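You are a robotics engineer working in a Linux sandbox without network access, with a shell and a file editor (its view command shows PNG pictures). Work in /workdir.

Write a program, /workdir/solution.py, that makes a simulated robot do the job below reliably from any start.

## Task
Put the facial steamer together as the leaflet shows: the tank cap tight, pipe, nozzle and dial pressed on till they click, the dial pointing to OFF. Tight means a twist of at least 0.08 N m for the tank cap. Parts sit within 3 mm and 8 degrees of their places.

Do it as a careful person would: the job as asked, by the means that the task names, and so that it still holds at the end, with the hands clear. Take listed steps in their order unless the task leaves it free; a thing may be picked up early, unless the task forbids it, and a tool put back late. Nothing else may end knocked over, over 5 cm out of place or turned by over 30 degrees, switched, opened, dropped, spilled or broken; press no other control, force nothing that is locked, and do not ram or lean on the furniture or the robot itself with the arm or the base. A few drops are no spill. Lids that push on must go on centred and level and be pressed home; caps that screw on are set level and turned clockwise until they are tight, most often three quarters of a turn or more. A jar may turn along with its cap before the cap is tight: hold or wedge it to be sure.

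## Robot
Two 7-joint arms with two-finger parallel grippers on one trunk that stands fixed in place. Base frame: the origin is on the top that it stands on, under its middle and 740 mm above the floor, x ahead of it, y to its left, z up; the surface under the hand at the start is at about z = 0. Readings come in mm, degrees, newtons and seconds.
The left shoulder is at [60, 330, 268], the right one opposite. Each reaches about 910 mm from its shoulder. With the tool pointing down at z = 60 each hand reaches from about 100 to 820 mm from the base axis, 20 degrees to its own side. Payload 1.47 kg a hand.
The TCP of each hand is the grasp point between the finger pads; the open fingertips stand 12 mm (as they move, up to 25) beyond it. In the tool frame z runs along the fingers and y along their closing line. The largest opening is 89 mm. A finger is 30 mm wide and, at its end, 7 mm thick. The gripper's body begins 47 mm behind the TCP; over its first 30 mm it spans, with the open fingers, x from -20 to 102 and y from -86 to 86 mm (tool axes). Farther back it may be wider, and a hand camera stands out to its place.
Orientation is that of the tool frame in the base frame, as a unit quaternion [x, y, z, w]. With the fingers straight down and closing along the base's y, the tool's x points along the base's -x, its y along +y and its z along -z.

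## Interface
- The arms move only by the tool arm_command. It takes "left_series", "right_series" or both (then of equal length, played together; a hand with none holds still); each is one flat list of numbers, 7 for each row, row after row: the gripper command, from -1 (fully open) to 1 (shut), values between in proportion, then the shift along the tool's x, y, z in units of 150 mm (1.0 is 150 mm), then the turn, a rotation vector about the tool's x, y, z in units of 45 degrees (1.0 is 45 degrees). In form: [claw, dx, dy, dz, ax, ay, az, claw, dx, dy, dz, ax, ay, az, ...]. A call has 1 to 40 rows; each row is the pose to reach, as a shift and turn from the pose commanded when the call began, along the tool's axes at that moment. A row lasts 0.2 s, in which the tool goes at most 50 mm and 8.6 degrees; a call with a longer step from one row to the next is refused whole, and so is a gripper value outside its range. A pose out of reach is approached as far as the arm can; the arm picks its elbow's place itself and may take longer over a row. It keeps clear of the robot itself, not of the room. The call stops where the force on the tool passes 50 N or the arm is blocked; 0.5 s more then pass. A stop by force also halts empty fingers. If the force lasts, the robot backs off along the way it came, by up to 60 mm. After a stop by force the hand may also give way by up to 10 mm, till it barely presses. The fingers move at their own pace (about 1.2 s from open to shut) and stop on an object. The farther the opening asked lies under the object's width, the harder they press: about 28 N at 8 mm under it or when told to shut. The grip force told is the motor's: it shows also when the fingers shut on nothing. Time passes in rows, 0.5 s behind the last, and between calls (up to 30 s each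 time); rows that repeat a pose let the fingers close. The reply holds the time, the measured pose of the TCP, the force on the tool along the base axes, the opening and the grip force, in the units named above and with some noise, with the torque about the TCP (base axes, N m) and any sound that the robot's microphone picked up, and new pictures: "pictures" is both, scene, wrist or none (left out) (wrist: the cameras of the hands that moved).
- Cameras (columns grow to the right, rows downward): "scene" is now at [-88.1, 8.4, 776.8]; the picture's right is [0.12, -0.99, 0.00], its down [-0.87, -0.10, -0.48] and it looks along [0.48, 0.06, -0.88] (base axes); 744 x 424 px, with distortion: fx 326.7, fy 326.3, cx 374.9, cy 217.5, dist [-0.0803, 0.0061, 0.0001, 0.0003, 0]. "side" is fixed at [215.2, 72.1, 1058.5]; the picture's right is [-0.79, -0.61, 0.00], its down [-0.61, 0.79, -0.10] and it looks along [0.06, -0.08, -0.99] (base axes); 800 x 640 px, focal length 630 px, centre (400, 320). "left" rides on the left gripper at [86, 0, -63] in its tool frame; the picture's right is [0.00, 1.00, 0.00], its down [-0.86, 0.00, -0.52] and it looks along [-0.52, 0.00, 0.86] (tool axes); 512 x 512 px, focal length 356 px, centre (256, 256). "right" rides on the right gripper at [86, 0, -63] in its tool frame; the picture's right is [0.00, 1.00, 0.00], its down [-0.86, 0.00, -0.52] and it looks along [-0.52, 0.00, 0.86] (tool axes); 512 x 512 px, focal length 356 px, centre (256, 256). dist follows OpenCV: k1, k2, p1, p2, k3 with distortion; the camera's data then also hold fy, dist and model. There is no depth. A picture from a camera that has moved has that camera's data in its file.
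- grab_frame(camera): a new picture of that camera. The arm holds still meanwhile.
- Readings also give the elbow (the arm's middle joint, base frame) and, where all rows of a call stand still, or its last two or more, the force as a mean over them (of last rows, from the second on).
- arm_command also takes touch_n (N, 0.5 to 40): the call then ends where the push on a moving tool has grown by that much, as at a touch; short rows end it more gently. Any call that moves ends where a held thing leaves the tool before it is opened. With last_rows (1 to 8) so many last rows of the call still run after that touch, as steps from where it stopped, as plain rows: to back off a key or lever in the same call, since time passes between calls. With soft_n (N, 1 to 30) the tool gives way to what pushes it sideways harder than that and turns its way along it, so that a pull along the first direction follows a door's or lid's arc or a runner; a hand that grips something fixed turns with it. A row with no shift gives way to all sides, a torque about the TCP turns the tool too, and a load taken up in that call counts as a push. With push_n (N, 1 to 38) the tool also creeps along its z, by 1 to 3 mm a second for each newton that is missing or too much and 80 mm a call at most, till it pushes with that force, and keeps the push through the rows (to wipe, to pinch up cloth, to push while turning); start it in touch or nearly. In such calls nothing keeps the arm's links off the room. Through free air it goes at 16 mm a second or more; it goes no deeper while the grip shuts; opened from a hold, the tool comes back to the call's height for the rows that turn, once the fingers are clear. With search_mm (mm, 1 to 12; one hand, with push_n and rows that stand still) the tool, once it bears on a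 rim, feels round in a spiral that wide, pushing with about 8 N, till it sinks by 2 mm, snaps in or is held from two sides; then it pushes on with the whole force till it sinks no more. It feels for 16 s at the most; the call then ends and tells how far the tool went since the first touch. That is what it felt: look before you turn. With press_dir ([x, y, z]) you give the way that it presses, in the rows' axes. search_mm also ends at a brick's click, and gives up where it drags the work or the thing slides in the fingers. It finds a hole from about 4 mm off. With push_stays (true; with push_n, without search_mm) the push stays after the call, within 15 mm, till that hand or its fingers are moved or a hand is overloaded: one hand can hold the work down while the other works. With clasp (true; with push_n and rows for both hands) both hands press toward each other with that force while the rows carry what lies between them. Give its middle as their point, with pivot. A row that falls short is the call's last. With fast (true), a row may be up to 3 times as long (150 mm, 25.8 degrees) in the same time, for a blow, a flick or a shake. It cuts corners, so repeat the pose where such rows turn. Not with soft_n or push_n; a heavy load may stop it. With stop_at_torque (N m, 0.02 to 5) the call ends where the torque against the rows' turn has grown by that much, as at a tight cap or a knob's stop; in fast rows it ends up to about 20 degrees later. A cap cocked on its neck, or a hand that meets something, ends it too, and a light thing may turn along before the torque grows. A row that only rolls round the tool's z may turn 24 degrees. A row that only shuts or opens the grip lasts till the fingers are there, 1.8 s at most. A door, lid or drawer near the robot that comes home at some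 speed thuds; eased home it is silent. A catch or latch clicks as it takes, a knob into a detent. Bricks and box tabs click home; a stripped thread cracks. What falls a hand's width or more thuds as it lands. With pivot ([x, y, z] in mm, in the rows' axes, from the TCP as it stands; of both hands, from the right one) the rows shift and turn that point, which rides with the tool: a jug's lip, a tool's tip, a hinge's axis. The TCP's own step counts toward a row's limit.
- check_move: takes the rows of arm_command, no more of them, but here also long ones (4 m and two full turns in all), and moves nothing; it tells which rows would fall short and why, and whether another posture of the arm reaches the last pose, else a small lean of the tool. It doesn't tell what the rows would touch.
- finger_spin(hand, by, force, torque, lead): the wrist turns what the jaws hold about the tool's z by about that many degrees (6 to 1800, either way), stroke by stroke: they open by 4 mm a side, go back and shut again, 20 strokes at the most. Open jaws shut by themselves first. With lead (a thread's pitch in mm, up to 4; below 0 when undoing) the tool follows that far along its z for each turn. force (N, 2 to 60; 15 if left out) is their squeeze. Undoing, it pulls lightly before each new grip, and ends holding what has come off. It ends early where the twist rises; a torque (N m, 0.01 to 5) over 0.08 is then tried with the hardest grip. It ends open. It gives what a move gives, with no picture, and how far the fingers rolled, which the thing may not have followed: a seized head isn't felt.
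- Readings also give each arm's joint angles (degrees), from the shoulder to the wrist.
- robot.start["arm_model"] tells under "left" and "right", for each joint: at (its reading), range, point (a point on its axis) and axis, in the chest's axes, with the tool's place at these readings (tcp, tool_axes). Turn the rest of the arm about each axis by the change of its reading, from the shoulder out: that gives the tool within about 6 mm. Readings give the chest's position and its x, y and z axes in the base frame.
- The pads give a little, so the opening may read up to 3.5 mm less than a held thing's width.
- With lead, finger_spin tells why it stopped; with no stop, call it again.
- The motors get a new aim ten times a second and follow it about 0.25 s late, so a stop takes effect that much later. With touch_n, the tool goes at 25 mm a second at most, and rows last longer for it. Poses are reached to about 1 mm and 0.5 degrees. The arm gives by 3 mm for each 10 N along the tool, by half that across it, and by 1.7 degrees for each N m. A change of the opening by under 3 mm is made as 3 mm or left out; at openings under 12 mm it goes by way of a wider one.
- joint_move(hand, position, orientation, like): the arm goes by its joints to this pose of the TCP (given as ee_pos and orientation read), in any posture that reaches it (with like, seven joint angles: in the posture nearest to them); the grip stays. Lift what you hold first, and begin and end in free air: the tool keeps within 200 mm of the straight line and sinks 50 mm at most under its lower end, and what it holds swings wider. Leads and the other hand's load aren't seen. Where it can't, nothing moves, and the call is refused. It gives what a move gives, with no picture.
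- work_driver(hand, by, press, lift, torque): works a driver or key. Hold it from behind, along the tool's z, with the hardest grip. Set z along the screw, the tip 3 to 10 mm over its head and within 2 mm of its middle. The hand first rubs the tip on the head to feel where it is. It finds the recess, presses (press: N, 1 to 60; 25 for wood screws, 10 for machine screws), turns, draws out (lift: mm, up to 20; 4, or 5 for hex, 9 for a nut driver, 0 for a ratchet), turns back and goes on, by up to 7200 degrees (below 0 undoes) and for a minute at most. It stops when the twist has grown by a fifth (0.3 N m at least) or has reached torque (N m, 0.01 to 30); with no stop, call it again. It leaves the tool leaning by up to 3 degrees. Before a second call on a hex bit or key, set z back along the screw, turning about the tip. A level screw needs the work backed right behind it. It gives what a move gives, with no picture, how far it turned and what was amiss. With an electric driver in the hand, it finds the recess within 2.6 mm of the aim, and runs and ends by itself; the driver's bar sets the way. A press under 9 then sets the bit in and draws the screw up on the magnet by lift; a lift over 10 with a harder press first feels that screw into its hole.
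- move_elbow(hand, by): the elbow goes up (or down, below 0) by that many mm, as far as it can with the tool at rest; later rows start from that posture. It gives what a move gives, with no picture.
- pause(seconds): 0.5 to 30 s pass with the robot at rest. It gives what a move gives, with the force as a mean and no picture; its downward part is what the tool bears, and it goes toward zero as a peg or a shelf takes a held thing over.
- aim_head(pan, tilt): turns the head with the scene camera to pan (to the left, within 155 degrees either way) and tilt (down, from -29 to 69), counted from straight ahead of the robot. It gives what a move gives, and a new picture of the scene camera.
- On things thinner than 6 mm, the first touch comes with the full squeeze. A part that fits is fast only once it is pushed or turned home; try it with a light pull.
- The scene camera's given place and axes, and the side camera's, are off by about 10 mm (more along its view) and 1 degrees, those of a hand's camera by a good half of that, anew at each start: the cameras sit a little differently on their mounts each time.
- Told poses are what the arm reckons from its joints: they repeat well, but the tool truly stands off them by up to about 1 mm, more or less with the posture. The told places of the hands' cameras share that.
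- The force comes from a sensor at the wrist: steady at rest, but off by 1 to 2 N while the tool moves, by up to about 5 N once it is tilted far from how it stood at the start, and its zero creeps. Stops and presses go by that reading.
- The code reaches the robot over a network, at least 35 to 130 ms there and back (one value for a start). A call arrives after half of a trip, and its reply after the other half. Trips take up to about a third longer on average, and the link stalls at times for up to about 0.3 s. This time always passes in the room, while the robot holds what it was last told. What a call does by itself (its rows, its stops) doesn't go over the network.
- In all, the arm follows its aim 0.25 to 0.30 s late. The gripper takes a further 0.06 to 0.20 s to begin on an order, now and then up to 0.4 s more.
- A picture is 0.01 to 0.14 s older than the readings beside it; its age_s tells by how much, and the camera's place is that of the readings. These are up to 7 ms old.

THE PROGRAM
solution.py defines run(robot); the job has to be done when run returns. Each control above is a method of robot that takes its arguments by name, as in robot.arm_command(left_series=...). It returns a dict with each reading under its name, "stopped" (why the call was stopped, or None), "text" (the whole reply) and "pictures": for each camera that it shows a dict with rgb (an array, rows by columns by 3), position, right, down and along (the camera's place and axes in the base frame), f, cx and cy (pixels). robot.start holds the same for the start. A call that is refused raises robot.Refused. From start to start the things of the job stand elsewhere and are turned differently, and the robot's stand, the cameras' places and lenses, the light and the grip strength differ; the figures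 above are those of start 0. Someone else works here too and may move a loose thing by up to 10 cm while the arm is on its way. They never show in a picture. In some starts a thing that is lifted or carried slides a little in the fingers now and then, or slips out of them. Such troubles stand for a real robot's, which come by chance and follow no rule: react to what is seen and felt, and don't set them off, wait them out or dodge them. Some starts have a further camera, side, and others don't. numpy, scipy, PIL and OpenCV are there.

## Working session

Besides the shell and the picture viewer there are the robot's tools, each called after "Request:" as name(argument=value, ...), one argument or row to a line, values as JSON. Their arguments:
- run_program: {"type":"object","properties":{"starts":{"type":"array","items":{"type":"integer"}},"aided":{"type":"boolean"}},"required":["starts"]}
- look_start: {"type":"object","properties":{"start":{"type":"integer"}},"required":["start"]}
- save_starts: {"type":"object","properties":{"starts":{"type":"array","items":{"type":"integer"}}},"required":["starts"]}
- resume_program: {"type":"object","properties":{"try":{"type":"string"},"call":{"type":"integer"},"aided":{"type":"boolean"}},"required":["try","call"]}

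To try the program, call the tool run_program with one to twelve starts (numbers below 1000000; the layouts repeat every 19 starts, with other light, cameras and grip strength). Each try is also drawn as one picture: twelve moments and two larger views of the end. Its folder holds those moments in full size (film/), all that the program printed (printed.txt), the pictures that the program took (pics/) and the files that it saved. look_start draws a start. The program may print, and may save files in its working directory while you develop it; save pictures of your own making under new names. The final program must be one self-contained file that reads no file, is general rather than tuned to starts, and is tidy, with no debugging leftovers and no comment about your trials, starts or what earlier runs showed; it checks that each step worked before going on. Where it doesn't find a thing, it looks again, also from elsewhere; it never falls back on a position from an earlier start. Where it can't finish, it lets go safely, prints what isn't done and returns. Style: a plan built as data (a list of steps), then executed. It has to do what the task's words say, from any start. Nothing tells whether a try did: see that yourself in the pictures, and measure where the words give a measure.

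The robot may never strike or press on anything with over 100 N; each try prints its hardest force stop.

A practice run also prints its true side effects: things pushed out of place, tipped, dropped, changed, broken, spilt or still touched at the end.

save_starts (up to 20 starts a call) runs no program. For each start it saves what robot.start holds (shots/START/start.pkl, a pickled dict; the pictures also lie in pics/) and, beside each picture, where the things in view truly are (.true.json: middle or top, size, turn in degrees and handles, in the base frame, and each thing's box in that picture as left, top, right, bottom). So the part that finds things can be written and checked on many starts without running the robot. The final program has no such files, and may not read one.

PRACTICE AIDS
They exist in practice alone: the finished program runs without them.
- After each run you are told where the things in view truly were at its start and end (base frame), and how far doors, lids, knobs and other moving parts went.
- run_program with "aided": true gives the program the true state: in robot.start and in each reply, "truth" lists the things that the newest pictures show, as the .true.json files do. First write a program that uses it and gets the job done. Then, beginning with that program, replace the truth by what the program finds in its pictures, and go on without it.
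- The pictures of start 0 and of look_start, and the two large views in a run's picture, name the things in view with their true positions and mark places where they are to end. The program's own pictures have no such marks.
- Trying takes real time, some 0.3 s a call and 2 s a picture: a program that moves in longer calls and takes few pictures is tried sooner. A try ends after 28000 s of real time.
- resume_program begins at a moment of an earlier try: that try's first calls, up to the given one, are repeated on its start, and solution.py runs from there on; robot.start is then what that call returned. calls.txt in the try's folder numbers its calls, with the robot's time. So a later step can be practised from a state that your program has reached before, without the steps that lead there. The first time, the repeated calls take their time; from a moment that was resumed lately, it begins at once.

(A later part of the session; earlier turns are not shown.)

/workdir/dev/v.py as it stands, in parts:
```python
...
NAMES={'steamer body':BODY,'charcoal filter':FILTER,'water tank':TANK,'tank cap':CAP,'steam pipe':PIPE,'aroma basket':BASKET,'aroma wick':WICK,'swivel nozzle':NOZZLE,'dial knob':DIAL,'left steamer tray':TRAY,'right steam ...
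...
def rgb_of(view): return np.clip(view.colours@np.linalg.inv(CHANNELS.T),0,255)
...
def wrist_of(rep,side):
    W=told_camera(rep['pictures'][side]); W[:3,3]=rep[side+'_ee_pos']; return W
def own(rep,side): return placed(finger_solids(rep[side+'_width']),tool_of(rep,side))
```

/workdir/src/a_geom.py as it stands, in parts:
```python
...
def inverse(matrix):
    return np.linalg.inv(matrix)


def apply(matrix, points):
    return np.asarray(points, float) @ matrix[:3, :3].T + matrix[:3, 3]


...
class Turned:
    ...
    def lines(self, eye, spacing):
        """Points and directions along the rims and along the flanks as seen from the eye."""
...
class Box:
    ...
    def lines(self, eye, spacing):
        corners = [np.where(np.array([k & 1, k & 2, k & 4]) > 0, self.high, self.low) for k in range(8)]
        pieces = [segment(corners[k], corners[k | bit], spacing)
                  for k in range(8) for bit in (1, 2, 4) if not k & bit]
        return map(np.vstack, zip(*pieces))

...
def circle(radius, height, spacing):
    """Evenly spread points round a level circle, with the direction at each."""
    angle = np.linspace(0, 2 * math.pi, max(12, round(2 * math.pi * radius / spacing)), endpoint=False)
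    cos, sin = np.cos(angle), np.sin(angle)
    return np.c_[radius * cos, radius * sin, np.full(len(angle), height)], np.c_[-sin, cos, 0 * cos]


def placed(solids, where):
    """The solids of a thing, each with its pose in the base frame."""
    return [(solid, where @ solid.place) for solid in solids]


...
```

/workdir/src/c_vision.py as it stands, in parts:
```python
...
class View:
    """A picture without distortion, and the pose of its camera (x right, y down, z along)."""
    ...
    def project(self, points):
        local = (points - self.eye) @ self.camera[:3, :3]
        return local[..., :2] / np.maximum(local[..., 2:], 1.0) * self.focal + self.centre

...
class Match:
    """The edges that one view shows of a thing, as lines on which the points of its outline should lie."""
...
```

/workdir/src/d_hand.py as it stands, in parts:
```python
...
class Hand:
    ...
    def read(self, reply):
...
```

```bash
cd /workdir && sed -n '/== step 4.0/,$p' runs/018_start3/printed.txt | grep -v "scan_part" | cut -c1-200 | head -215; grep "cap.*scan_part\|cap.*track" runs/018_start3/printed.txt | cut -c1-160
```

```text
== step 4.0 take cap (call 121, cpu 55)
124 t220 l take>come_over>fly>rise>move [268.9  83.6 200.7] yaw-224 j7 -0 F[-0.2 -0.6 -0.3] T[0.09, -0.03, -0.02] w43.1  
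125 t222 l take>come_over>fly>move [225.2 241.9 200.2] yaw90 j7 -54 F[-0.1 -0.5 -0.1] T[0.07, -0.02, -0.01] w48.8  
126 LOOK l take>come_over>look [225.3 241.8 200.4]
      fit dial track_round>track>fit_part 0.97/1.00 at[294.9 246.6   4. ] moved[-0.5 -0.8  0. ] err[-0.1 -0.4  0. ] -3.3
      mark dial yaw -148.1 true -150.0
      fit cap track_round>track>fit_part 0.81/1.00 at[225.2 241.6   4. ] moved[-0.2 -1.1  0. ] err[ 0.2 -0.4  0. ]
127 t224 l take>come_over>move [224.7 242.7  63.8] yaw90 j7 -33 F[ 0.3 -0.7  0.1] T[0.1, 0.03, -0.01] w48.8  
128 LOOK l take>come_over>look [224.8 242.7  63.9]
      fit dial track_round>track>fit_part 0.81/1.00 at[294.4 245.8   4. ] moved[-0.5 -0.8  0. ] err[-0.6 -1.2  0. ] 1.9
      mark dial yaw -146.5 true -150.0
      fit cap track_round>track>fit_part 0.23/1.00 at[224.6 240.7   4. ] moved[-0.6 -0.9  0. ] err[-52.4 -48.3   0. ]
129 t228 l take>come_over>search>overlook>use>park>rise>move [224.4 242.6 330.8] yaw-270 j7 -33 F[-0.1 -0.8 -0.3] T[0.12, -0.02, -0.02] w48.8  
130 t232 l take>come_over>search>overlook>use>park>move [296.6 425.9 329.6] yaw-158 j7 28 F[-0.1 -0.5 -0.4] T[0.08, -0.03, -0.01] w48.8  
132 t234 r take>come_over>search>overlook>fly>move [ 384.8 -237.7  329.6] yaw-164 j7 1 F[ 0.  -0.3  0.3] T[0.03, -0.01, 0.01] w88.9  
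133 LOOK r take>come_over>search>overlook>look [ 384.8 -237.6  329.5]
      fit grey come_over>search>scan_tray 0.76/1.00 at[ 240.4 -278.1    0. ] moved[-0.   0.3  0. ] 
      fit grey come_over>search>scan_tray 0.76/1.00 at[ 240.4 -278.1    0. ] moved[-0.   0.3  0. ] 
      fit grey come_over>search>scan_tray 0.48/1.00 at[ 241.7 -246.     0. ] moved[1.3 0.4 0. ] 
135 t238 r take>come_over>search>overlook>fly>move [ 321.  -255.2  220.2] yaw-164 j7 2 F[ 0.2 -0.2  0. ] T[0.01, 0.03, 0.01] w88.9  
136 LOOK r take>come_over>search>overlook>look [ 320.9 -255.1  220. ]
137 t241 r take>come_over>search>overlook>use>park>rise>move [ 320.6 -255.6  330.2] yaw-164 j7 2 F[-0.1 -0.2  0.1] T[0.03, -0.01, 0.0] w88.9  
138 t243 r take>come_over>search>overlook>use>park>move [ 295.4 -425.2  329.6] yaw-202 j7 14 F[ 0.2 -0.4  0.3] T[0.05, 0.03, 0.01] w88.9  
140 t245 l take>come_over>search>overlook>fly>move [402.3 321.9 330.6] yaw-181 j7 16 F[ 0.1 -0.6 -0.2] T[0.09, 0.02, -0.01] w48.8  
141 LOOK l take>come_over>search>overlook>look [402.  322.3 330.6]
      fit grey come_over>search>scan_tray 0.93/0.94 at[251.9 325.9   0. ] moved[-0.5 -0.2  0. ] 
      fit grey come_over>search>scan_tray 0.92/0.94 at[251.9 325.9   0. ] moved[-0.5 -0.2  0. ] 
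      fit grey come_over>search>scan_tray 0.49/0.91 at[221.6 295.5   0. ] moved[1.2 1.4 0. ] 
143 t249 l take>come_over>search>overlook>fly>move [335.3 325.  219.6] yaw-181 j7 21 F[ 0.  -0.5  0. ] T[0.08, 0.0, 0.0] w48.8  
144 LOOK l take>come_over>search>overlook>look [335.5 325.  219.9]
147 t253 l take>come_over>fly>move [277.1 289.3 200.7] yaw-225 j7 -7 F[ 0.1 -0.4  0.2] T[0.06, 0.01, 0.0] w48.8  
148 LOOK l take>come_over>look [277.3 289.4 200.8]
      fit dial track_round>track>fit_part 0.79/1.00 at[295.4 246.8   4. ] moved[1.  0.9 0. ] err[ 0.4 -0.2  0. ] 3.5
      mark dial yaw -148.6 true -150.0
      fit cap track_round>track>fit_part 0.84/1.00 at[277.1 289.1   4. ] moved[-0.2 -0.5  0. ] err[0.1 0.1 0. ]
149 t256 l take>come_over>move [276.3 288.9  63.9] yaw-225 j7 -6 F[ 0.2 -0.7 -0.2] T[0.1, 0.02, -0.01] w48.8  
150 LOOK l take>come_over>look [276.4 288.8  64. ]
      fit dial track_round>track>fit_part 0.90/1.00 at[295.3 246.6   4. ] moved[-0.1 -0.2  0. ] err[ 0.3 -0.4  0. ] 1.4
      mark dial yaw -147.3 true -150.0
      fit cap track_round>track>fit_part 0.91/1.00 at[277.2 288.6   4. ] moved[ 0.1 -0.5  0. ] err[ 0.2 -0.4  0. ]
151 t258 l take>settle>move [277.1 288.9  50.5] yaw-225 j7 -5 F[ 0.1 -0.4  0. ] T[0.05, 0.01, -0.01] w48.8  
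152 t259 l take>settle>move [277.2 288.   50.4] yaw-225 j7 -5 F[ 0.1 -0.4 -0.2] T[0.06, 0.02, -0.01] w48.8  
153 t260 l take>settle>move [277.2 288.9  50.5] yaw-225 j7 -5 F[ 0.  -0.5 -0.3] T[0.08, -0.01, 0.0] w48.8  
154 t261 l take>settle>move [277.3 288.8  50.5] yaw-225 j7 -5 F[-0.2 -0.5 -0.1] T[0.07, -0.03, -0.01] w48.8  
155 t262 l take>feel [277.5 288.   34.3] yaw-225 j7 -4 F[ 0.1 -0.6 -0.5] T[0.1, 0.01, 0.0] w48.8  
156 t264 l take>set_opening [277.6 288.1  34.4] yaw-225 j7 -4 F[ 0.  -0.6 -0.1] T[0.1, 0.04, 0.0] w35.6  
157 t265 l take>feel [277.5 288.   49.4] yaw-225 j7 -5 F[ 0.2 -0.6 -0.1] T[0.09, 0.02, -0.01] w35.6  
== step 4.1 bring cap (call 157, cpu 62)
159 t267 l bring>fly>rise>move [277.1 289.3 207.1] yaw-225 j7 -7 F[ 0.4 -0.7 -0.4] T[0.11, 0.04, -0.01] w35.6  
160 t271 l bring>fly>move [269.   83.5 206.2] yaw-105 j7 119 F[ 0.2 -0.4  0. ] T[0.06, 0.03, 0.0] w35.6  
161 LOOK l bring>look [269.   84.2 206.2]
      fit body bring>see_body 0.85/0.81 at[246.9  41.3  -0.1] moved[ 0.1 -0.1 -0.1] err[ 0.9  0.3 -0.1] 0.5
162 t273 l bring>move [268.7  84.  186.6] yaw-105 j7 120 F[-0.1 -0.3  0. ] T[0.06, -0.02, 0.0] w35.6  
163 LOOK l bring>look [268.8  84.  186.9]
      fit cap bring>see_held 0.63/0.98 at[268.3  82.9 156.5] moved[-0.2 -0.5  0. ] err[ 0.3  0.9 -0.5]
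      fit body bring>see_body 0.85/0.76 at[246.7  41.5  -0.2] moved[-0.2  0.3 -0.2] err[ 0.7  0.5 -0.2] 0.4
      fit dark bring>see_seat 0.86/0.73 at[246.4  41.2  -0.2] moved[-0.3 -0.3  0. ] 
164 t275 l bring>settle>move [269.   83.5 176.7] yaw-105 j7 120 F[-0.1 -0.7 -0.3] T[0.11, -0.02, 0.0] w35.6  
165 t276 l bring>settle>move [268.   83.8 175.8] yaw-105 j7 120 F[ 0.2 -0.4 -0.1] T[0.06, 0.02, -0.01] w35.6  
166 t277 l bring>settle>move [268.1  83.6 175.8] yaw-105 j7 120 F[ 0.1 -0.5 -0.3] T[0.07, 0.0, 0.0] w35.6  
167 t278 l bring>settle>move [269.1  84.7 176.6] yaw-105 j7 120 F[ 0.1 -0.7 -0.3] T[0.11, 0.0, -0.01] w35.6  
== step 4.2 insert cap (call 167, cpu 63)
168 t281 l insert>feel [269.2  84.5 166.7] yaw-105 j7 120 F[-0.2  0.  -0.1] T[0.04, -0.01, -0.01] w35.6  ["stopped in row 9 (left hand): the force on the tool changed by as much as was asked; the comm
169 t283 l insert>push [269.2  83.9 166.6] yaw-105 j7 120 F[-1.6  2.6  7.9] T[0.18, 0.1, 0.0] w35.6 {'push_n': 8} 
== step 4.3 turn_stroke cap (call 169, cpu 63)
   check turn_stroke>reaches left hand would fall short: row 4, 5 (row 4: the arm would meet the robot's body; short by 0.0 mm and 59.0 deg
   check turn_stroke>reaches left hand would fall short: row 4 (row 4: the arm would meet the robot's body; short by 0.0 mm and 29.0 degree
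   check turn_stroke>reaches left hand would fall short: row 4 (row 4: the arm would meet the robot's body; short by 0.0 mm and 49.0 degree
   check turn_stroke>reaches left hand would fall short: row 4 (row 4: the arm would meet the robot's body; short by 0.0 mm and 69.0 degree
175 t286 l turn_stroke>twist_clockwise [269.6  82.5 165.1] yaw85 j7 -40 F[-2.3 -1.3  8.1] T[0.14, 0.1, 0.0] w35.6 {'push_n': 8.0} 
== step 4.4 release cap (call 175, cpu 63)
176 t288 l release>let_go>set_opening [269.5  82.8 165.1] yaw85 j7 -40 F[-0.2 -0.4 -0.1] T[0.08, -0.05, 0.0] w48.4  
177 t289 l release>move [269.   84.6 186.8] yaw85 j7 -40 F[-0.1 -0.5 -0.3] T[0.07, -0.02, -0.01] w48.4  
178 LOOK l release>look [269.   84.6 186.6]
      fit cap release 0.87/1.00 at[268.9  83.3 134.3] moved[ 0.5 -0.3 -0.1] err[-0.1 -0.7 -0.7]
== step 5.0 screw_down cap (call 178, cpu 63)
180 t295 l screw_down>regrip_cap>move [268.   83.4 185.3] yaw-120 j7 103 F[ 0.  -0.6 -0.2] T[0.08, -0.01, 0.0] w48.4  
181 t296 l screw_down>regrip_cap>move [269.2  84.3 184. ] yaw-105 j7 118 F[-0.1 -0.4  0. ] T[0.05, -0.03, -0.01] w48.4  
182 t297 l screw_down>regrip_cap>settle>move [267.3  83.  164.9] yaw-104 j7 118 F[ 0.2 -0.5 -0.5] T[0.07, 0.03, -0.01] w48.4  
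183 t298 l screw_down>regrip_cap>settle>move [268.5  84.3 164.9] yaw-105 j7 117 F[-0.2 -0.5 -0.1] T[0.08, -0.04, 0.0] w48.4  
184 t299 l screw_down>regrip_cap>settle>move [268.6  83.  164.8] yaw-104 j7 118 F[ 0.  -0.2 -0.4] T[0.04, -0.01, -0.01] w48.4  
185 t300 l screw_down>regrip_cap>settle>move [268.5  84.  164. ] yaw-104 j7 118 F[ 0.  -0.5 -0.2] T[0.08, -0.01, -0.01] w48.4  
186 t302 l screw_down>regrip_cap>set_opening [268.5  84.  164. ] yaw-104 j7 118 F[ 0.  -0.3 -0.1] T[0.02, 0.01, 0.0] w36.1  
187 t303 l screw_down>regrip_cap>push [268.8  83.6 164. ] yaw-104 j7 118 F[-1.6  1.7  7.6] T[0.16, 0.07, 0.01] w36.1 {'push_n': 8.0} 
   check screw_down>turn_stroke>reaches left hand would fall short: row 4, 5 (row 4: the arm would meet the robot's body; short by 0.0 mm and 59.0 deg
   check screw_down>turn_stroke>reaches left hand would fall short: row 4 (row 4: the arm would meet the robot's body; short by 0.0 mm and 29.0 degree
   check screw_down>turn_stroke>reaches left hand would fall short: row 4 (row 4: the arm would meet the robot's body; short by 0.0 mm and 49.0 degree
   check screw_down>turn_stroke>reaches left hand would fall short: row 4 (row 4: the arm would meet the robot's body; short by 0.0 mm and 69.0 degree
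193 t306 l screw_down>turn_stroke>twist_clockwise [269.   82.8 162.5] yaw85 j7 -42 F[-3.   1.8  8.8] T[0.18, 0.17, 0.0] w36.1 {'push_n': 8.0} 
194 t308 l screw_down>leave_cap>let_go>set_opening [268.8  82.7 162.5] yaw85 j7 -42 F[-0.2 -0.3 -0.3] T[0.05, 0.0, -0.01] w48.8  
195 t310 l screw_down>leave_cap>move [268.4  84.  178. ] yaw85 j7 -42 F[ 0.1 -0.4 -0.5] T[0.07, 0.01, -0.01] w48.8  
197 t314 l screw_down>regrip_cap>move [268.6  83.5 182.3] yaw-120 j7 101 F[-0.2 -0.5 -0.4] T[0.09, -0.03, -0.02] w48.8  
198 t316 l screw_down>regrip_cap>move [268.4  83.7 182.8] yaw-105 j7 115 F[-0.1 -0.4 -0.5] T[0.07, -0.02, -0.01] w48.8  
199 t317 l screw_down>regrip_cap>settle>move [268.3  84.1 162.8] yaw-105 j7 115 F[ 0.1 -0.4 -0.1] T[0.07, 0.0, -0.01] w48.8  
200 t318 l screw_down>regrip_cap>settle>move [268.3  83.9 163. ] yaw-105 j7 115 F[-0.1 -0.5 -0.5] T[0.07, -0.02, -0.01] w48.8  
201 t319 l screw_down>regrip_cap>set_opening [268.4  83.  163.1] yaw-105 j7 115 F[ 0.1 -0.6 -0.1] T[0.08, 0.01, -0.01] w35.6  
202 t321 l screw_down>regrip_cap>push [268.6  82.9 163.1] yaw-105 j7 115 F[-2.1  0.9  8.1] T[0.13, 0.04, -0.02] w35.6 {'push_n': 8.0} 
   check screw_down>turn_stroke>reaches left hand would fall short: row 4, 5 (row 4: the arm would meet the robot's body; short by 0.0 mm and 59.0 deg
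   check screw_down>turn_stroke>reaches left hand would fall short: row 4 (row 4: the arm would meet the robot's body; short by 0.0 mm and 29.0 degree
   check screw_down>turn_stroke>reaches left hand would fall short: row 4 (row 4: the arm would meet the robot's body; short by 0.0 mm and 50.0 degree
   check screw_down>turn_stroke>reaches left hand would fall short: row 4 (row 4: the arm would meet the robot's body; short by 0.0 mm and 69.0 degree
208 t324 l screw_down>turn_stroke>twist_clockwise [268.7  83.  161.6] yaw86 j7 -43 F[-1.   1.6  7.3] T[0.07, 0.12, 0.0] w35.6 {'push_n': 8.0} 
209 t326 l screw_down>leave_cap>let_go>set_opening [268.7  83.  161.7] yaw85 j7 -43 F[-0.1 -0.2 -0. ] T[0.05, -0.03, -0.01] w48.8  
210 t327 l screw_down>leave_cap>move [268.3  83.5 178.1] yaw85 j7 -43 F[-0.4 -0.5 -0.6] T[0.08, -0.06, -0.01] w48.8  
212 t332 l screw_down>regrip_cap>move [268.7  83.2 180.3] yaw-120 j7 99 F[ 0.1 -0.4 -0.5] T[0.07, 0.01, 0.0] w48.8  
213 t333 l screw_down>regrip_cap>move [268.   84.  181.2] yaw-105 j7 113 F[-0.1 -0.6 -0.4] T[0.1, -0.02, 0.0] w48.8  
214 t334 l screw_down>regrip_cap>settle>move [268.   83.6 161.7] yaw-105 j7 113 F[-0.1 -0.5 -0.2] T[0.07, -0.01, 0.0] w48.8  
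215 t335 l screw_down>regrip_cap>settle>move [269.3  83.8 160.5] yaw-104 j7 113 F[-0.1 -0.5 -0.1] T[0.08, -0.01, 0.0] w48.8  
216 t336 l screw_down>regrip_cap>settle>move [267.9  83.6 161.5] yaw-105 j7 113 F[-0.3 -0.6 -0.5] T[0.09, -0.05, 0.0] w48.8  
217 t337 l screw_down>regrip_cap>settle>move [268.1  83.6 161.4] yaw-104 j7 113 F[ 0.  -0.9 -0.4] T[0.14, 0.0, 0.0] w48.8  
218 t339 l screw_down>regrip_cap>set_opening [268.1  83.5 161.5] yaw-104 j7 113 F[ 0.  -0.7 -0.2] T[0.1, 0.0, 0.0] w35.2  
219 t340 l screw_down>regrip_cap>push [268.7  83.  161.5] yaw-104 j7 113 F[-1.2  1.9  8.4] T[0.21, 0.13, -0.01] w35.2 {'push_n': 8.0} 
   check screw_down>turn_stroke>reaches left hand would fall short: row 4, 5 (row 4: the arm would meet the robot's body; short by 0.0 mm and 59.0 deg
   check screw_down>turn_stroke>reaches left hand would fall short: row 4 (row 4: the arm would meet the robot's body; short by 0.0 mm and 29.0 degree
   check screw_down>turn_stroke>reaches left hand would fall short: row 4 (row 4: the arm would meet the robot's body; short by 0.0 mm and 50.0 degree
   check screw_down>turn_stroke>reaches left hand would fall short: row 4 (row 4: the arm would meet the robot's body; short by 0.0 mm and 69.0 degree
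225 t344 l screw_down>turn_stroke>twist_clockwise [269.4  83.  160.1] yaw85 j7 -45 F[-1.   1.4  8.4] T[0.22, -0.05, 0.01] w35.2 {'push_n': 8.0} 
226 t346 l screw_down>leave_cap>let_go>set_opening [269.2  83.1 160.2] yaw85 j7 -45 F[-0.2 -0.7 -0.4] T[0.11, -0.05, 0.0] w48.4  
227 t347 l screw_down>leave_cap>move [268.4  83.6 175.8] yaw85 j7 -46 F[-0.3 -0.9 -0.4] T[0.13, -0.04, -0.01] w48.4  
== step 5.1 tighten cap (call 227, cpu 64)
229 t351 l tighten>regrip_cap>move [268.6  83.2 180. ] yaw-135 j7 83 F[-0.4 -0.9 -0.8] T[0.14, -0.07, 0.0] w48.4  
230 t352 l tighten>regrip_cap>settle>move [267.8  84.3 159.4] yaw-134 j7 84 F[-0.3 -1.1 -0.2] T[0.16, -0.04, 0.0] w48.4  
231 t353 l tighten>regrip_cap>settle>move [268.9  83.6 160.4] yaw-135 j7 83 F[ 0.  -0.7 -0.5] T[0.11, -0.01, -0.01] w48.4  
232 t354 l tighten>regrip_cap>settle>move [268.7  83.6 159.3] yaw-135 j7 83 F[-0.2 -0.8 -0.4] T[0.13, -0.04, 0.0] w48.4  
233 t355 l tighten>regrip_cap>settle>move [267.7  83.4 160.5] yaw-135 j7 84 F[-0.3 -0.7 -0.6] T[0.11, -0.04, 0.0] w48.4  
234 t357 l tighten>regrip_cap>set_opening [267.7  83.5 160.6] yaw-135 j7 84 F[-0.3 -0.6 -0.4] T[0.09, -0.05, 0.0] w36.1  
235 t359 l tighten>regrip_cap>push [268.5  82.6 160.4] yaw-135 j7 84 F[-1.8  1.1  9. ] T[0.17, 0.05, -0.01] w36.1 {'push_n': 8.0} 
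236 t360 l tighten [268.   81.4 160.7] yaw-134 j7 85 F[-1.1  1.9  8.4] T[0.2, 0.05, -0.01] w36.1 {'push_n': 8.0} 
237 t361 l tighten [267.7  79.9 161.1] yaw-135 j7 86 F[-0.2  2.6  8.3] T[0.18, -0.02, 0.0] w36.1 {'push_n': 8.0} 
238 t363 l tighten [266.6  78.2 161.4] yaw-135 j7 87 F[-0.2  2.3  8.5] T[0.26, 0.01, -0.01] w36.1 {'push_n': 8.0} 
239 t364 l tighten [265.3  76.8 161.5] yaw-135 j7 88 F[-0.1  2.3  9. ] T[0.33, 0.02, -0.02] w36.1 {'push_n': 8.0} 
240 t366 l tighten [264.9  75.1 161.7] yaw-135 j7 90 F[-0.   2.6  8.6] T[0.3, 0.01, -0.03] w36.1 {'push_n': 8.0} 
241 t367 l tighten [263.9  73.1 162. ] yaw-134 j7 91 F[0.  3.2 8.7] T[0.28, 0.02, -0.01] w36.1 {'push_n': 8.0} 
242 t368 l tighten [262.7  71.5 162.3] yaw-135 j7 92 F[1.3 4.2 9.2] T[0.37, 0.01, 0.01] w36.1 {'push_n': 8.0} 
243 t370 l tighten [262.3  70.2 162.3] yaw-134 j7 94 F[2.  5.4 9.6] T[0.25, -0.06, -0.02] w36.1 {'push_n': 8.0} 
244 t371 l tighten>twist_clockwise [262.2  70.2 162.2] yaw-149 j7 80 F[2.3 5.  9.1] T[0.24, -0.12, -0.02] w36.1 {'push_n': 8.0} 
245 t373 l tighten>twist_clockwise [262.1  69.8 162.1] yaw-164 j7 66 F[2.4 4.9 8.8] T[0.3, -0.1, 0.06] w36.1 {'push_n': 8.0} 
246 t374 l tighten>twist_clockwise [262.3  69.7 162.1] yaw-170 j7 61 F[1.9 4.5 8.7] T[0.3, -0.09, 0.04] w36.1 {'push_n': 8.0} 
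247 t376 l tighten>twist_clockwise [262.1  69.8 161.7] yaw-185 j7 47 F[1.1 3.6 8.9] T[0.31, -0.06, 0.28] w36.1 {'push_n': 8.0} 
248 t378 l tighten [268.2  83.1 160.1] yaw-186 j7 36 F[-0.1 -0.3  2.2] T[0.16, -0.06, 0.01] w36.1  
249 t379 l tighten>leave_cap>let_go>set_opening [268.4  83.2 159. ] yaw-186 j7 36 F[-0.2 -0.6  0.1] T[0.05, -0.01, -0.01] w49.3  
250 t380 l tighten>leave_cap>move [267.7  83.8 178.9] yaw-186 j7 36 F[-0.2 -0.7 -0.5] T[0.1, -0.03, 0.0] w49.3  
== step 6.0 take pipe (call 250, cpu 64)
251 t382 l take>come_over>choose_grip>use>park>rise>move [268.5  83.3 330. ] yaw-186 j7 36 F[ 0.  -1.2 -0.5] T[0.18, -0.01, 0.0] w49.3  
252 t385 l take>come_over>choose_grip>use>park>move [297.1 425.8 331. ] yaw-158 j7 15 F[-0.3 -0.9 -0.4] T[0.13, -0.05, 0.0] w49.3  
255 t387 r take>come_over>fly>move [ 274.7 -355.9  204.8] yaw-180 j7 5 F[ 0.2 -0.3  0.4] T[0.03, 0.03, 0.02] w42.9  
256 LOOK r take>come_over>look [ 274.8 -356.   205. ]
      fit nozzle track_round>track>fit_part 0.80/1.00 at[ 278.9 -271.1    4. ] moved[0.5 0.2 0. ] err[ 0.4 -0.9  0. ] -0.7
      fit pipe track_round>track>fit_part 0.75/1.00 at[ 275.3 -355.8    4. ] moved[0.6 0.3 0. ] err[0.3 0.2 0. ]
      fit basket track_round>track>fit_part 0.92/1.00 at[ 216.9 -192.9    4. ] moved[0.4 0.6 0. ] err[0.9 0.1 0. ]
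      fit wick track_round>track>fit_part 0.99/1.00 at[ 287.  -201.7    4. ] moved[ 0.5 -0.5  0. ] err[ 1.  -0.7  0. ]
257 t389 r take>come_over>move [ 274.4 -355.4  147.1] yaw-180 j7 5 F[ 0.  -0.3  0.6] T[0.03, 0.0, 0.02] w42.9  
258 LOOK r take>come_over>look [ 274.4 -355.4  147.3]
      fit nozzle track_round>track>fit_part 0.76/1.00 at[ 278.5 -271.     4. ] moved[-0.5  0.1  0. ] err[-0.1 -0.8  0. ] -1.9
      fit pipe track_round>track>fit_part 0.70/1.00 at[ 274.9 -355.7    4. ] moved[-0.5  0.1  0. ] err[-0.1  0.3  0. ]
      fit basket track_round>track>fit_part 0.95/0.84 at[ 216.2 -192.7    4. ] moved[-0.7  0.1  0. ] err[0.2 0.3 0. ]
      fit wick track_round>track>fit_part 0.94/0.32 at[ 286.7 -201.3    4. ] moved[-0.3  0.4  0. ] err[ 0.7 -0.3  0. ]
259 t391 r take>settle>move [ 275.  -355.6  134.2] yaw-180 j7 4 F[ 0.1 -0.4  0.6] T[0.05, 0.01, 0.02] w42.9  
260 t393 r take>feel [ 275.9 -356.1  115.4] yaw-180 j7 4 F[-0.3 -0.1  0.5] T[0.01, -0.04, 0.02] w42.9  
261 t395 r take>set_opening [ 275.8 -356.1  115.4] yaw-180 j7 4 F[-0.2 -0.2  0.5] T[0.01, -0.02, 0.02] w29.9  
262 t396 r take>feel [ 275.2 -355.9  130.3] yaw-180 j7 4 F[-0.1 -0.2  0.1] T[0.01, -0.02, 0.02] w29.9  
== step 6.1 bring pipe (call 262, cpu 65)
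264 t398 r bring>fly>rise>move [ 274.7 -355.6  291.4] yaw-180 j7 4 F[ 0.  -0.1 -0.2] T[0.01, 0.0, 0.01] w29.9  
265 t401 r bring>fly>move [270.6  -0.7 290.9] yaw-119 j7 -7 F[-0.2  0.   0. ] T[-0.01, -0.03, 0.01] w29.9  
266 LOOK r bring>look [271.   -1.2 291. ]
      fit body bring>see_body 0.80/0.94 at[247.1  41.1  -0.2] moved[ 0.4 -0.4 -0.2] err[ 1.1  0.1 -0.2] 0.3
267 t403 r bring>move [270.   -2.3 186.8] yaw-119 j7 -8 F[0.1 0.  0. ] T[-0.01, 0.01, 0.02] w29.9  
268 LOOK r bring>look [270.2  -2.3 187.1]
      fit pipe bring>see_held 0.64/0.87 at[269.5  -2.9  75.7] moved[ 0.6 -0.3 -0. ] err[-0.5  0.1 -0.3]
      fit body bring>see_body 0.73/0.84 at[246.7  40.9  -0. ] moved[-0.4 -0.2 -0. ] err[ 0.7 -0.1 -0. ] 0.4
269 t405 r bring>settle>move [270.6  -2.7 175.8] yaw-119 j7 -7 F[-0.3 -0.2 -0.1] T[0.01, -0.04, 0.01] w29.9  
270 t406 r bring>settle>move [270.5  -2.8 176.7] yaw-119 j7 -7 F[-0.3 -0.3  0.2] T[0.03, -0.05, 0.01] w29.9  
271 t407 r bring>settle>move [269.7  -2.2 176.6] yaw-119 j7 -7 F[-0.2 -0.1  0.1] T[0.0, -0.03, 0.02] w29.9  
272 t408 r bring>settle>move [270.4  -2.1 176.2] yaw-119 j7 -7 F[-0.2  0.   0.1] T[-0.02, -0.04, 0.02] w29.9  
== step 6.2 insert pipe (call 272, cpu 65)
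273 t412 r insert>feel [269.8  -1.9 157.5] yaw-119 j7 -6 F[-0.4  0.1  0.7] T[0.04, -0.01, 0.01] w29.9  ["stopped in row 15 (right hand): the force on the tool changed by as much as was asked; the comm
274 t414 r insert>push [271.6   0.4 157.2] yaw-119 j7 -6 F[-1.8 -0.7 12.6] T[0.02, 0.01, 0.01] w29.9 {'push_n': 14.0} 
== step 6.3 release pipe (call 274, cpu 65)
275 t416 r release>let_go>set_opening [271.6   0.4 158. ] yaw-119 j7 -6 F[-0.2 -0.2  0.6] T[0.02, -0.05, 0.01] w42.9  
276 t418 r release>move [270.3  -2.1 177.7] yaw-119 j7 -7 F[-0.2 -0.1  0.2] T[0.01, -0.03, 0.01] w42.9  
Traceback (most recent call last):
  File "solution.py", line 1506, in run
    else: _run(p)
          ~~~~^^^
  File "solution.py", line 1403, in run
    action(bench, step.part)
    ~~~~~~^^^^^^^^^^^^^^^^^^
  File "solution.py", line 1498, in _g
    return f(bench,part)
  File "solution.py", line 1251, in release
    hand.move(shifted(hand.tool, UP * (part.height - part.grip + 15)))
    ~~~~~~~~~^^^^^^^^^^^^^^^^^^^^^^^^^^^^^^^^^^^^^^^^^^^^^^^^^^^^^^^^^
  File "solution.py", line 743, in move
    raise Trouble(f"the {self.side} hand fell short")
<run_path>.Trouble: the right hand fell short

END calls 276 cpu 65
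      fit cap search>scan_part>fit_part 0.00/0.00 at[ 212.9 -407.9    0. ] moved[0. 0. 0.] err[ -12.1 -649.9   -4. ]
      fit cap search>scan_part>fit_part 0.00/0.19 at[ 206.9 -413.9    0. ] moved[0. 0. 0.] err[ -18.1 -655.9   -4. ]
      fit cap search>scan_part>fit_part 0.00/0.00 at[ 218.9 -410.9    0. ] moved[0. 0. 0.] err[  -6.1 -652.9   -4. ]
      fit cap search>scan_part>fit_part 0.68/1.00 at[226.3 242.4   4. ] moved[-1.6  0.7  0. ] err[1.3 0.4 0. ]
      fit cap search>scan_part>fit_part 0.00/0.00 at[226.4 394.7   4. ] moved[0. 0. 0.] err[  1.4 152.7   0. ]
      fit cap search>scan_part>fit_part 0.68/1.00 at[226.2 242.3   4. ] moved[4.3 0.6 0. ] err[1.2 0.3 0. ]
      fit cap track_round>track>fit_part 0.61/1.00 at[225.8 242.    4. ] moved[-0.4 -0.3  0. ] err[0.8 0.  0. ]
      fit cap track>scan_part>fit_part 0.61/1.00 at[225.8 242.    4. ] moved[ 1.1 -0.3  0. ] err[0.8 0.  0. ]
      fit cap track>scan_part>fit_part 0.54/1.00 at[230.3 241.5   4. ] moved[-0.4 -0.8  0. ] err[ 5.3 -0.5  0. ]
      fit cap track>scan_part>fit_part 0.45/1.00 at[216.4 242.1   4. ] moved[-2.3 -0.2  0. ] err[-8.6  0.1  0. ]
      fit cap track_round>track>fit_part 0.69/1.00 at[226.4 241.9   4. ] moved[ 0.6 -0.1  0. ] err[ 1.4 -0.1  0. ]
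      fit cap track_round>track>fit_part 0.88/0.90 at[225.6 242.5   4. ] moved[-0.8  0.6  0. ] err[0.6 0.5 0. ]
      fit cap track_round>track>fit_part 0.69/0.86 at[225.4 242.7   4. ] moved[-0.2  0.1  0. ] err[0.4 0.7 0. ]
      fit cap track_round>track>fit_part 0.81/1.00 at[225.2 241.6   4. ] moved[-0.2 -1.1  0. ] err[ 0.2 -0.4  0. ]
      fit cap track_round>track>fit_part 0.23/1.00 at[224.6 240.7   4. ] moved[-0.6 -0.9  0. ] err[-52.4 -48.3   0. ]
      fit cap track>scan_part>fit_part 0.30/0.85 at[224.2 228.4   4. ] moved[-0.9 -1.2  0. ] err[-52.8 -60.6   0. ]
      fit cap track>scan_part>fit_part 0.28/0.91 at[232.4 232.2   4. ] moved[-0.3 -0.4  0. ] err[-44.6 -56.8   0. ]
      fit cap track>scan_part>fit_part 0.07/0.15 at[281.7 313.1   4. ] moved[0. 0. 0.] err[ 4.7 24.1  0. ]
      fit cap track>scan_part>fit_part 0.00/0.00 at[152.7 343.1   0. ] moved[0. 0. 0.] err[-124.3   54.1   -4. ]
      fit cap track>scan_part>fit_part 0.21/0.15 at[172.2 313.1   4. ] moved[0. 0. 0.] err[-104.8   24.1    0. ]
      fit cap search>scan_part>fit_part 1.00/0.02 at[ 212.  -408.2    0. ] moved[ 0.6 -0.6  0. ] err[ -65.  -697.2   -4. ]
      fit cap search>scan_part>fit_part 0.22/0.19 at[ 206.9 -412.1    0. ] moved[0. 0. 0.] err[ -70.1 -701.1   -4. ]
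      fit cap search>scan_part>fit_part 0.00/0.00 at[ 217.4 -412.1    0. ] moved[0. 0. 0.] err[ -59.6 -701.1   -4. ]
      fit cap search>scan_part>fit_part 0.65/1.00 at[277.3 289.5   4. ] moved[-2.6  0.1  0. ] err[0.3 0.5 0. ]
      fit cap search>scan_part>fit_part 0.65/1.00 at[277.3 289.6   4. ] moved[3.4 0.1 0. ] err[0.3 0.6 0. ]
      fit cap search>scan_part>fit_part 1.00/0.06 at[158.5 245.4   0. ] moved[-2.9 -2.   0. ] err[-118.5  -43.6   -4. ]
      fit cap track_round>track>fit_part 0.84/1.00 at[277.1 289.1   4. ] moved[-0.2 -0.5  0. ] err[0.1 0.1 0. ]
      fit cap track_round>track>fit_part 0.91/1.00 at[277.2 288.6   4. ] moved[ 0.1 -0.5  0. ] err[ 0.2 -0.4  0. ]
```

```bash
cd /workdir && cat >> dev/v.py <<'E'
def load(run):
    L,F=pickle.load(open(glob.glob(f'/workdir/runs/{run}*/log.pkl')[0],'rb')); return {n:(name,kw,r) for n,name,kw,r in L if r},F
def pic_of(rep):
    p=dict(next(iter(rep['pictures'].values()))); p['rgb']=cv2.imdecode(p['rgb'],1); return p
def solid_of(kind,d):
    o=object.__new__(globals()[kind]); vars(o).update(d); return o
BY={t.name:t for t in NAMES.values()}
def fit_of(L,f):
    n,name,who,cam,sol,guess,oth,slack,reach,axes,res,sup,shown,truth=f
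    return View(pic_of(L[n][2]),cam),[solid_of(*s) for s in sol],[(solid_of(k,d),w) for k,d,w in oth]
def crop(v,solids,where,others,size=260,half=None,h=None,dots=True,gamma=.7):
    P=np.vstack([apply(w,list(s.lines(apply(inverse(w),v.eye),5))[0]) for s,w in placed(solids,where)]); u=v.project(P); c=(u.min(0)+u.max(0))/2; half=half or (u.max(0)-u.min(0)).max()*.62
    S=size/2/half; M=np.array([[-S,0,size/2+S*c[0]],[0,-S,size/2+S*c[1]]])
    im=cv2.warpAffine(np.clip(255*(rgb_of(v)[:,:,::-1]/255)**gamma,0,255).astype(np.uint8),M,(size,size),flags=cv2.INTER_CUBIC)
    if dots:
        m=Match(v,solids,where,others,3.)
        for q,o,cl,r,tol in zip(v.project(apply(where,m.shape.points))@M[:,:2].T+M[:,2],m.offsets,m.clearness,m.shape.rim,m.tolerance):
            good=abs(o)<tol and cl>.5
            cv2.circle(im,tuple(int(x) for x in np.round(q)),1,((0,255,0) if r else (255,255,0)) if good else ((0,0,255) if r else (255,0,255)),-1)
    return im
def sheet(ims,cols,f='/workdir/dev/a.png'):
    ims=ims+[ims[0]*0]*(-len(ims)%cols); cv2.imwrite(f,np.vstack([np.hstack(ims[k:k+cols]) for k in range(0,len(ims),cols)]))
def label(im,t): cv2.putText(im,t,(3,12),0,.42,(0,0,0),3); cv2.putText(im,t,(3,12),0,.42,(0,255,255),1); return im
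E
python - <<'E'
exec(open('/workdir/dev/v.py').read())
L,F=load('018')
for n in (273,274,275,170): print(n,L[n][1].keys(),[l for l in L[n][2]['text'].split('\n') if not l.startswith(('left_','right_','chest','head'))])
ims=[]
for f in F:
    if f[1] in('cap','pipe','tank','filter') and f[11]>.55 and f[12]>.6 and 'scan_part' not in f[2] and (f[1] in('cap','pipe') or 'fit_part' not in f[2] or f[0] in (63,95)):
        v,s,o=fit_of(L,f); ims.append(label(crop(v,s,f[10],o,330),'%d %s %.2f'%(f[0],f[2][-1],f[11])))
sheet(ims[:24],6)
E
```

```text
273 dict_keys(['right_series', 'touch_n']) ['t: 411.9', "right joints allow a turn about the tool's z of: [220.0, -170.0]", "stopped in row 15 (right hand): the force on the tool changed by as much as was asked; the commanded pose now lies on the row's line, as far along as the tool got"]
274 dict_keys(['right_series', 'push_n', 'press_dir']) ['t: 414.1', "right joints allow a turn about the tool's z of: [220.0, -170.0]"]
275 dict_keys(['right_series']) ['t: 416.5', "right joints allow a turn about the tool's z of: [220.0, -170.0]"]
170 dict_keys(['left_series']) ["left hand would fall short: row 4, 5 (row 4: the arm would meet the robot's body; short by 0.0 mm and 59.0 degrees; another posture of the arm reaches the last pose)"]
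```

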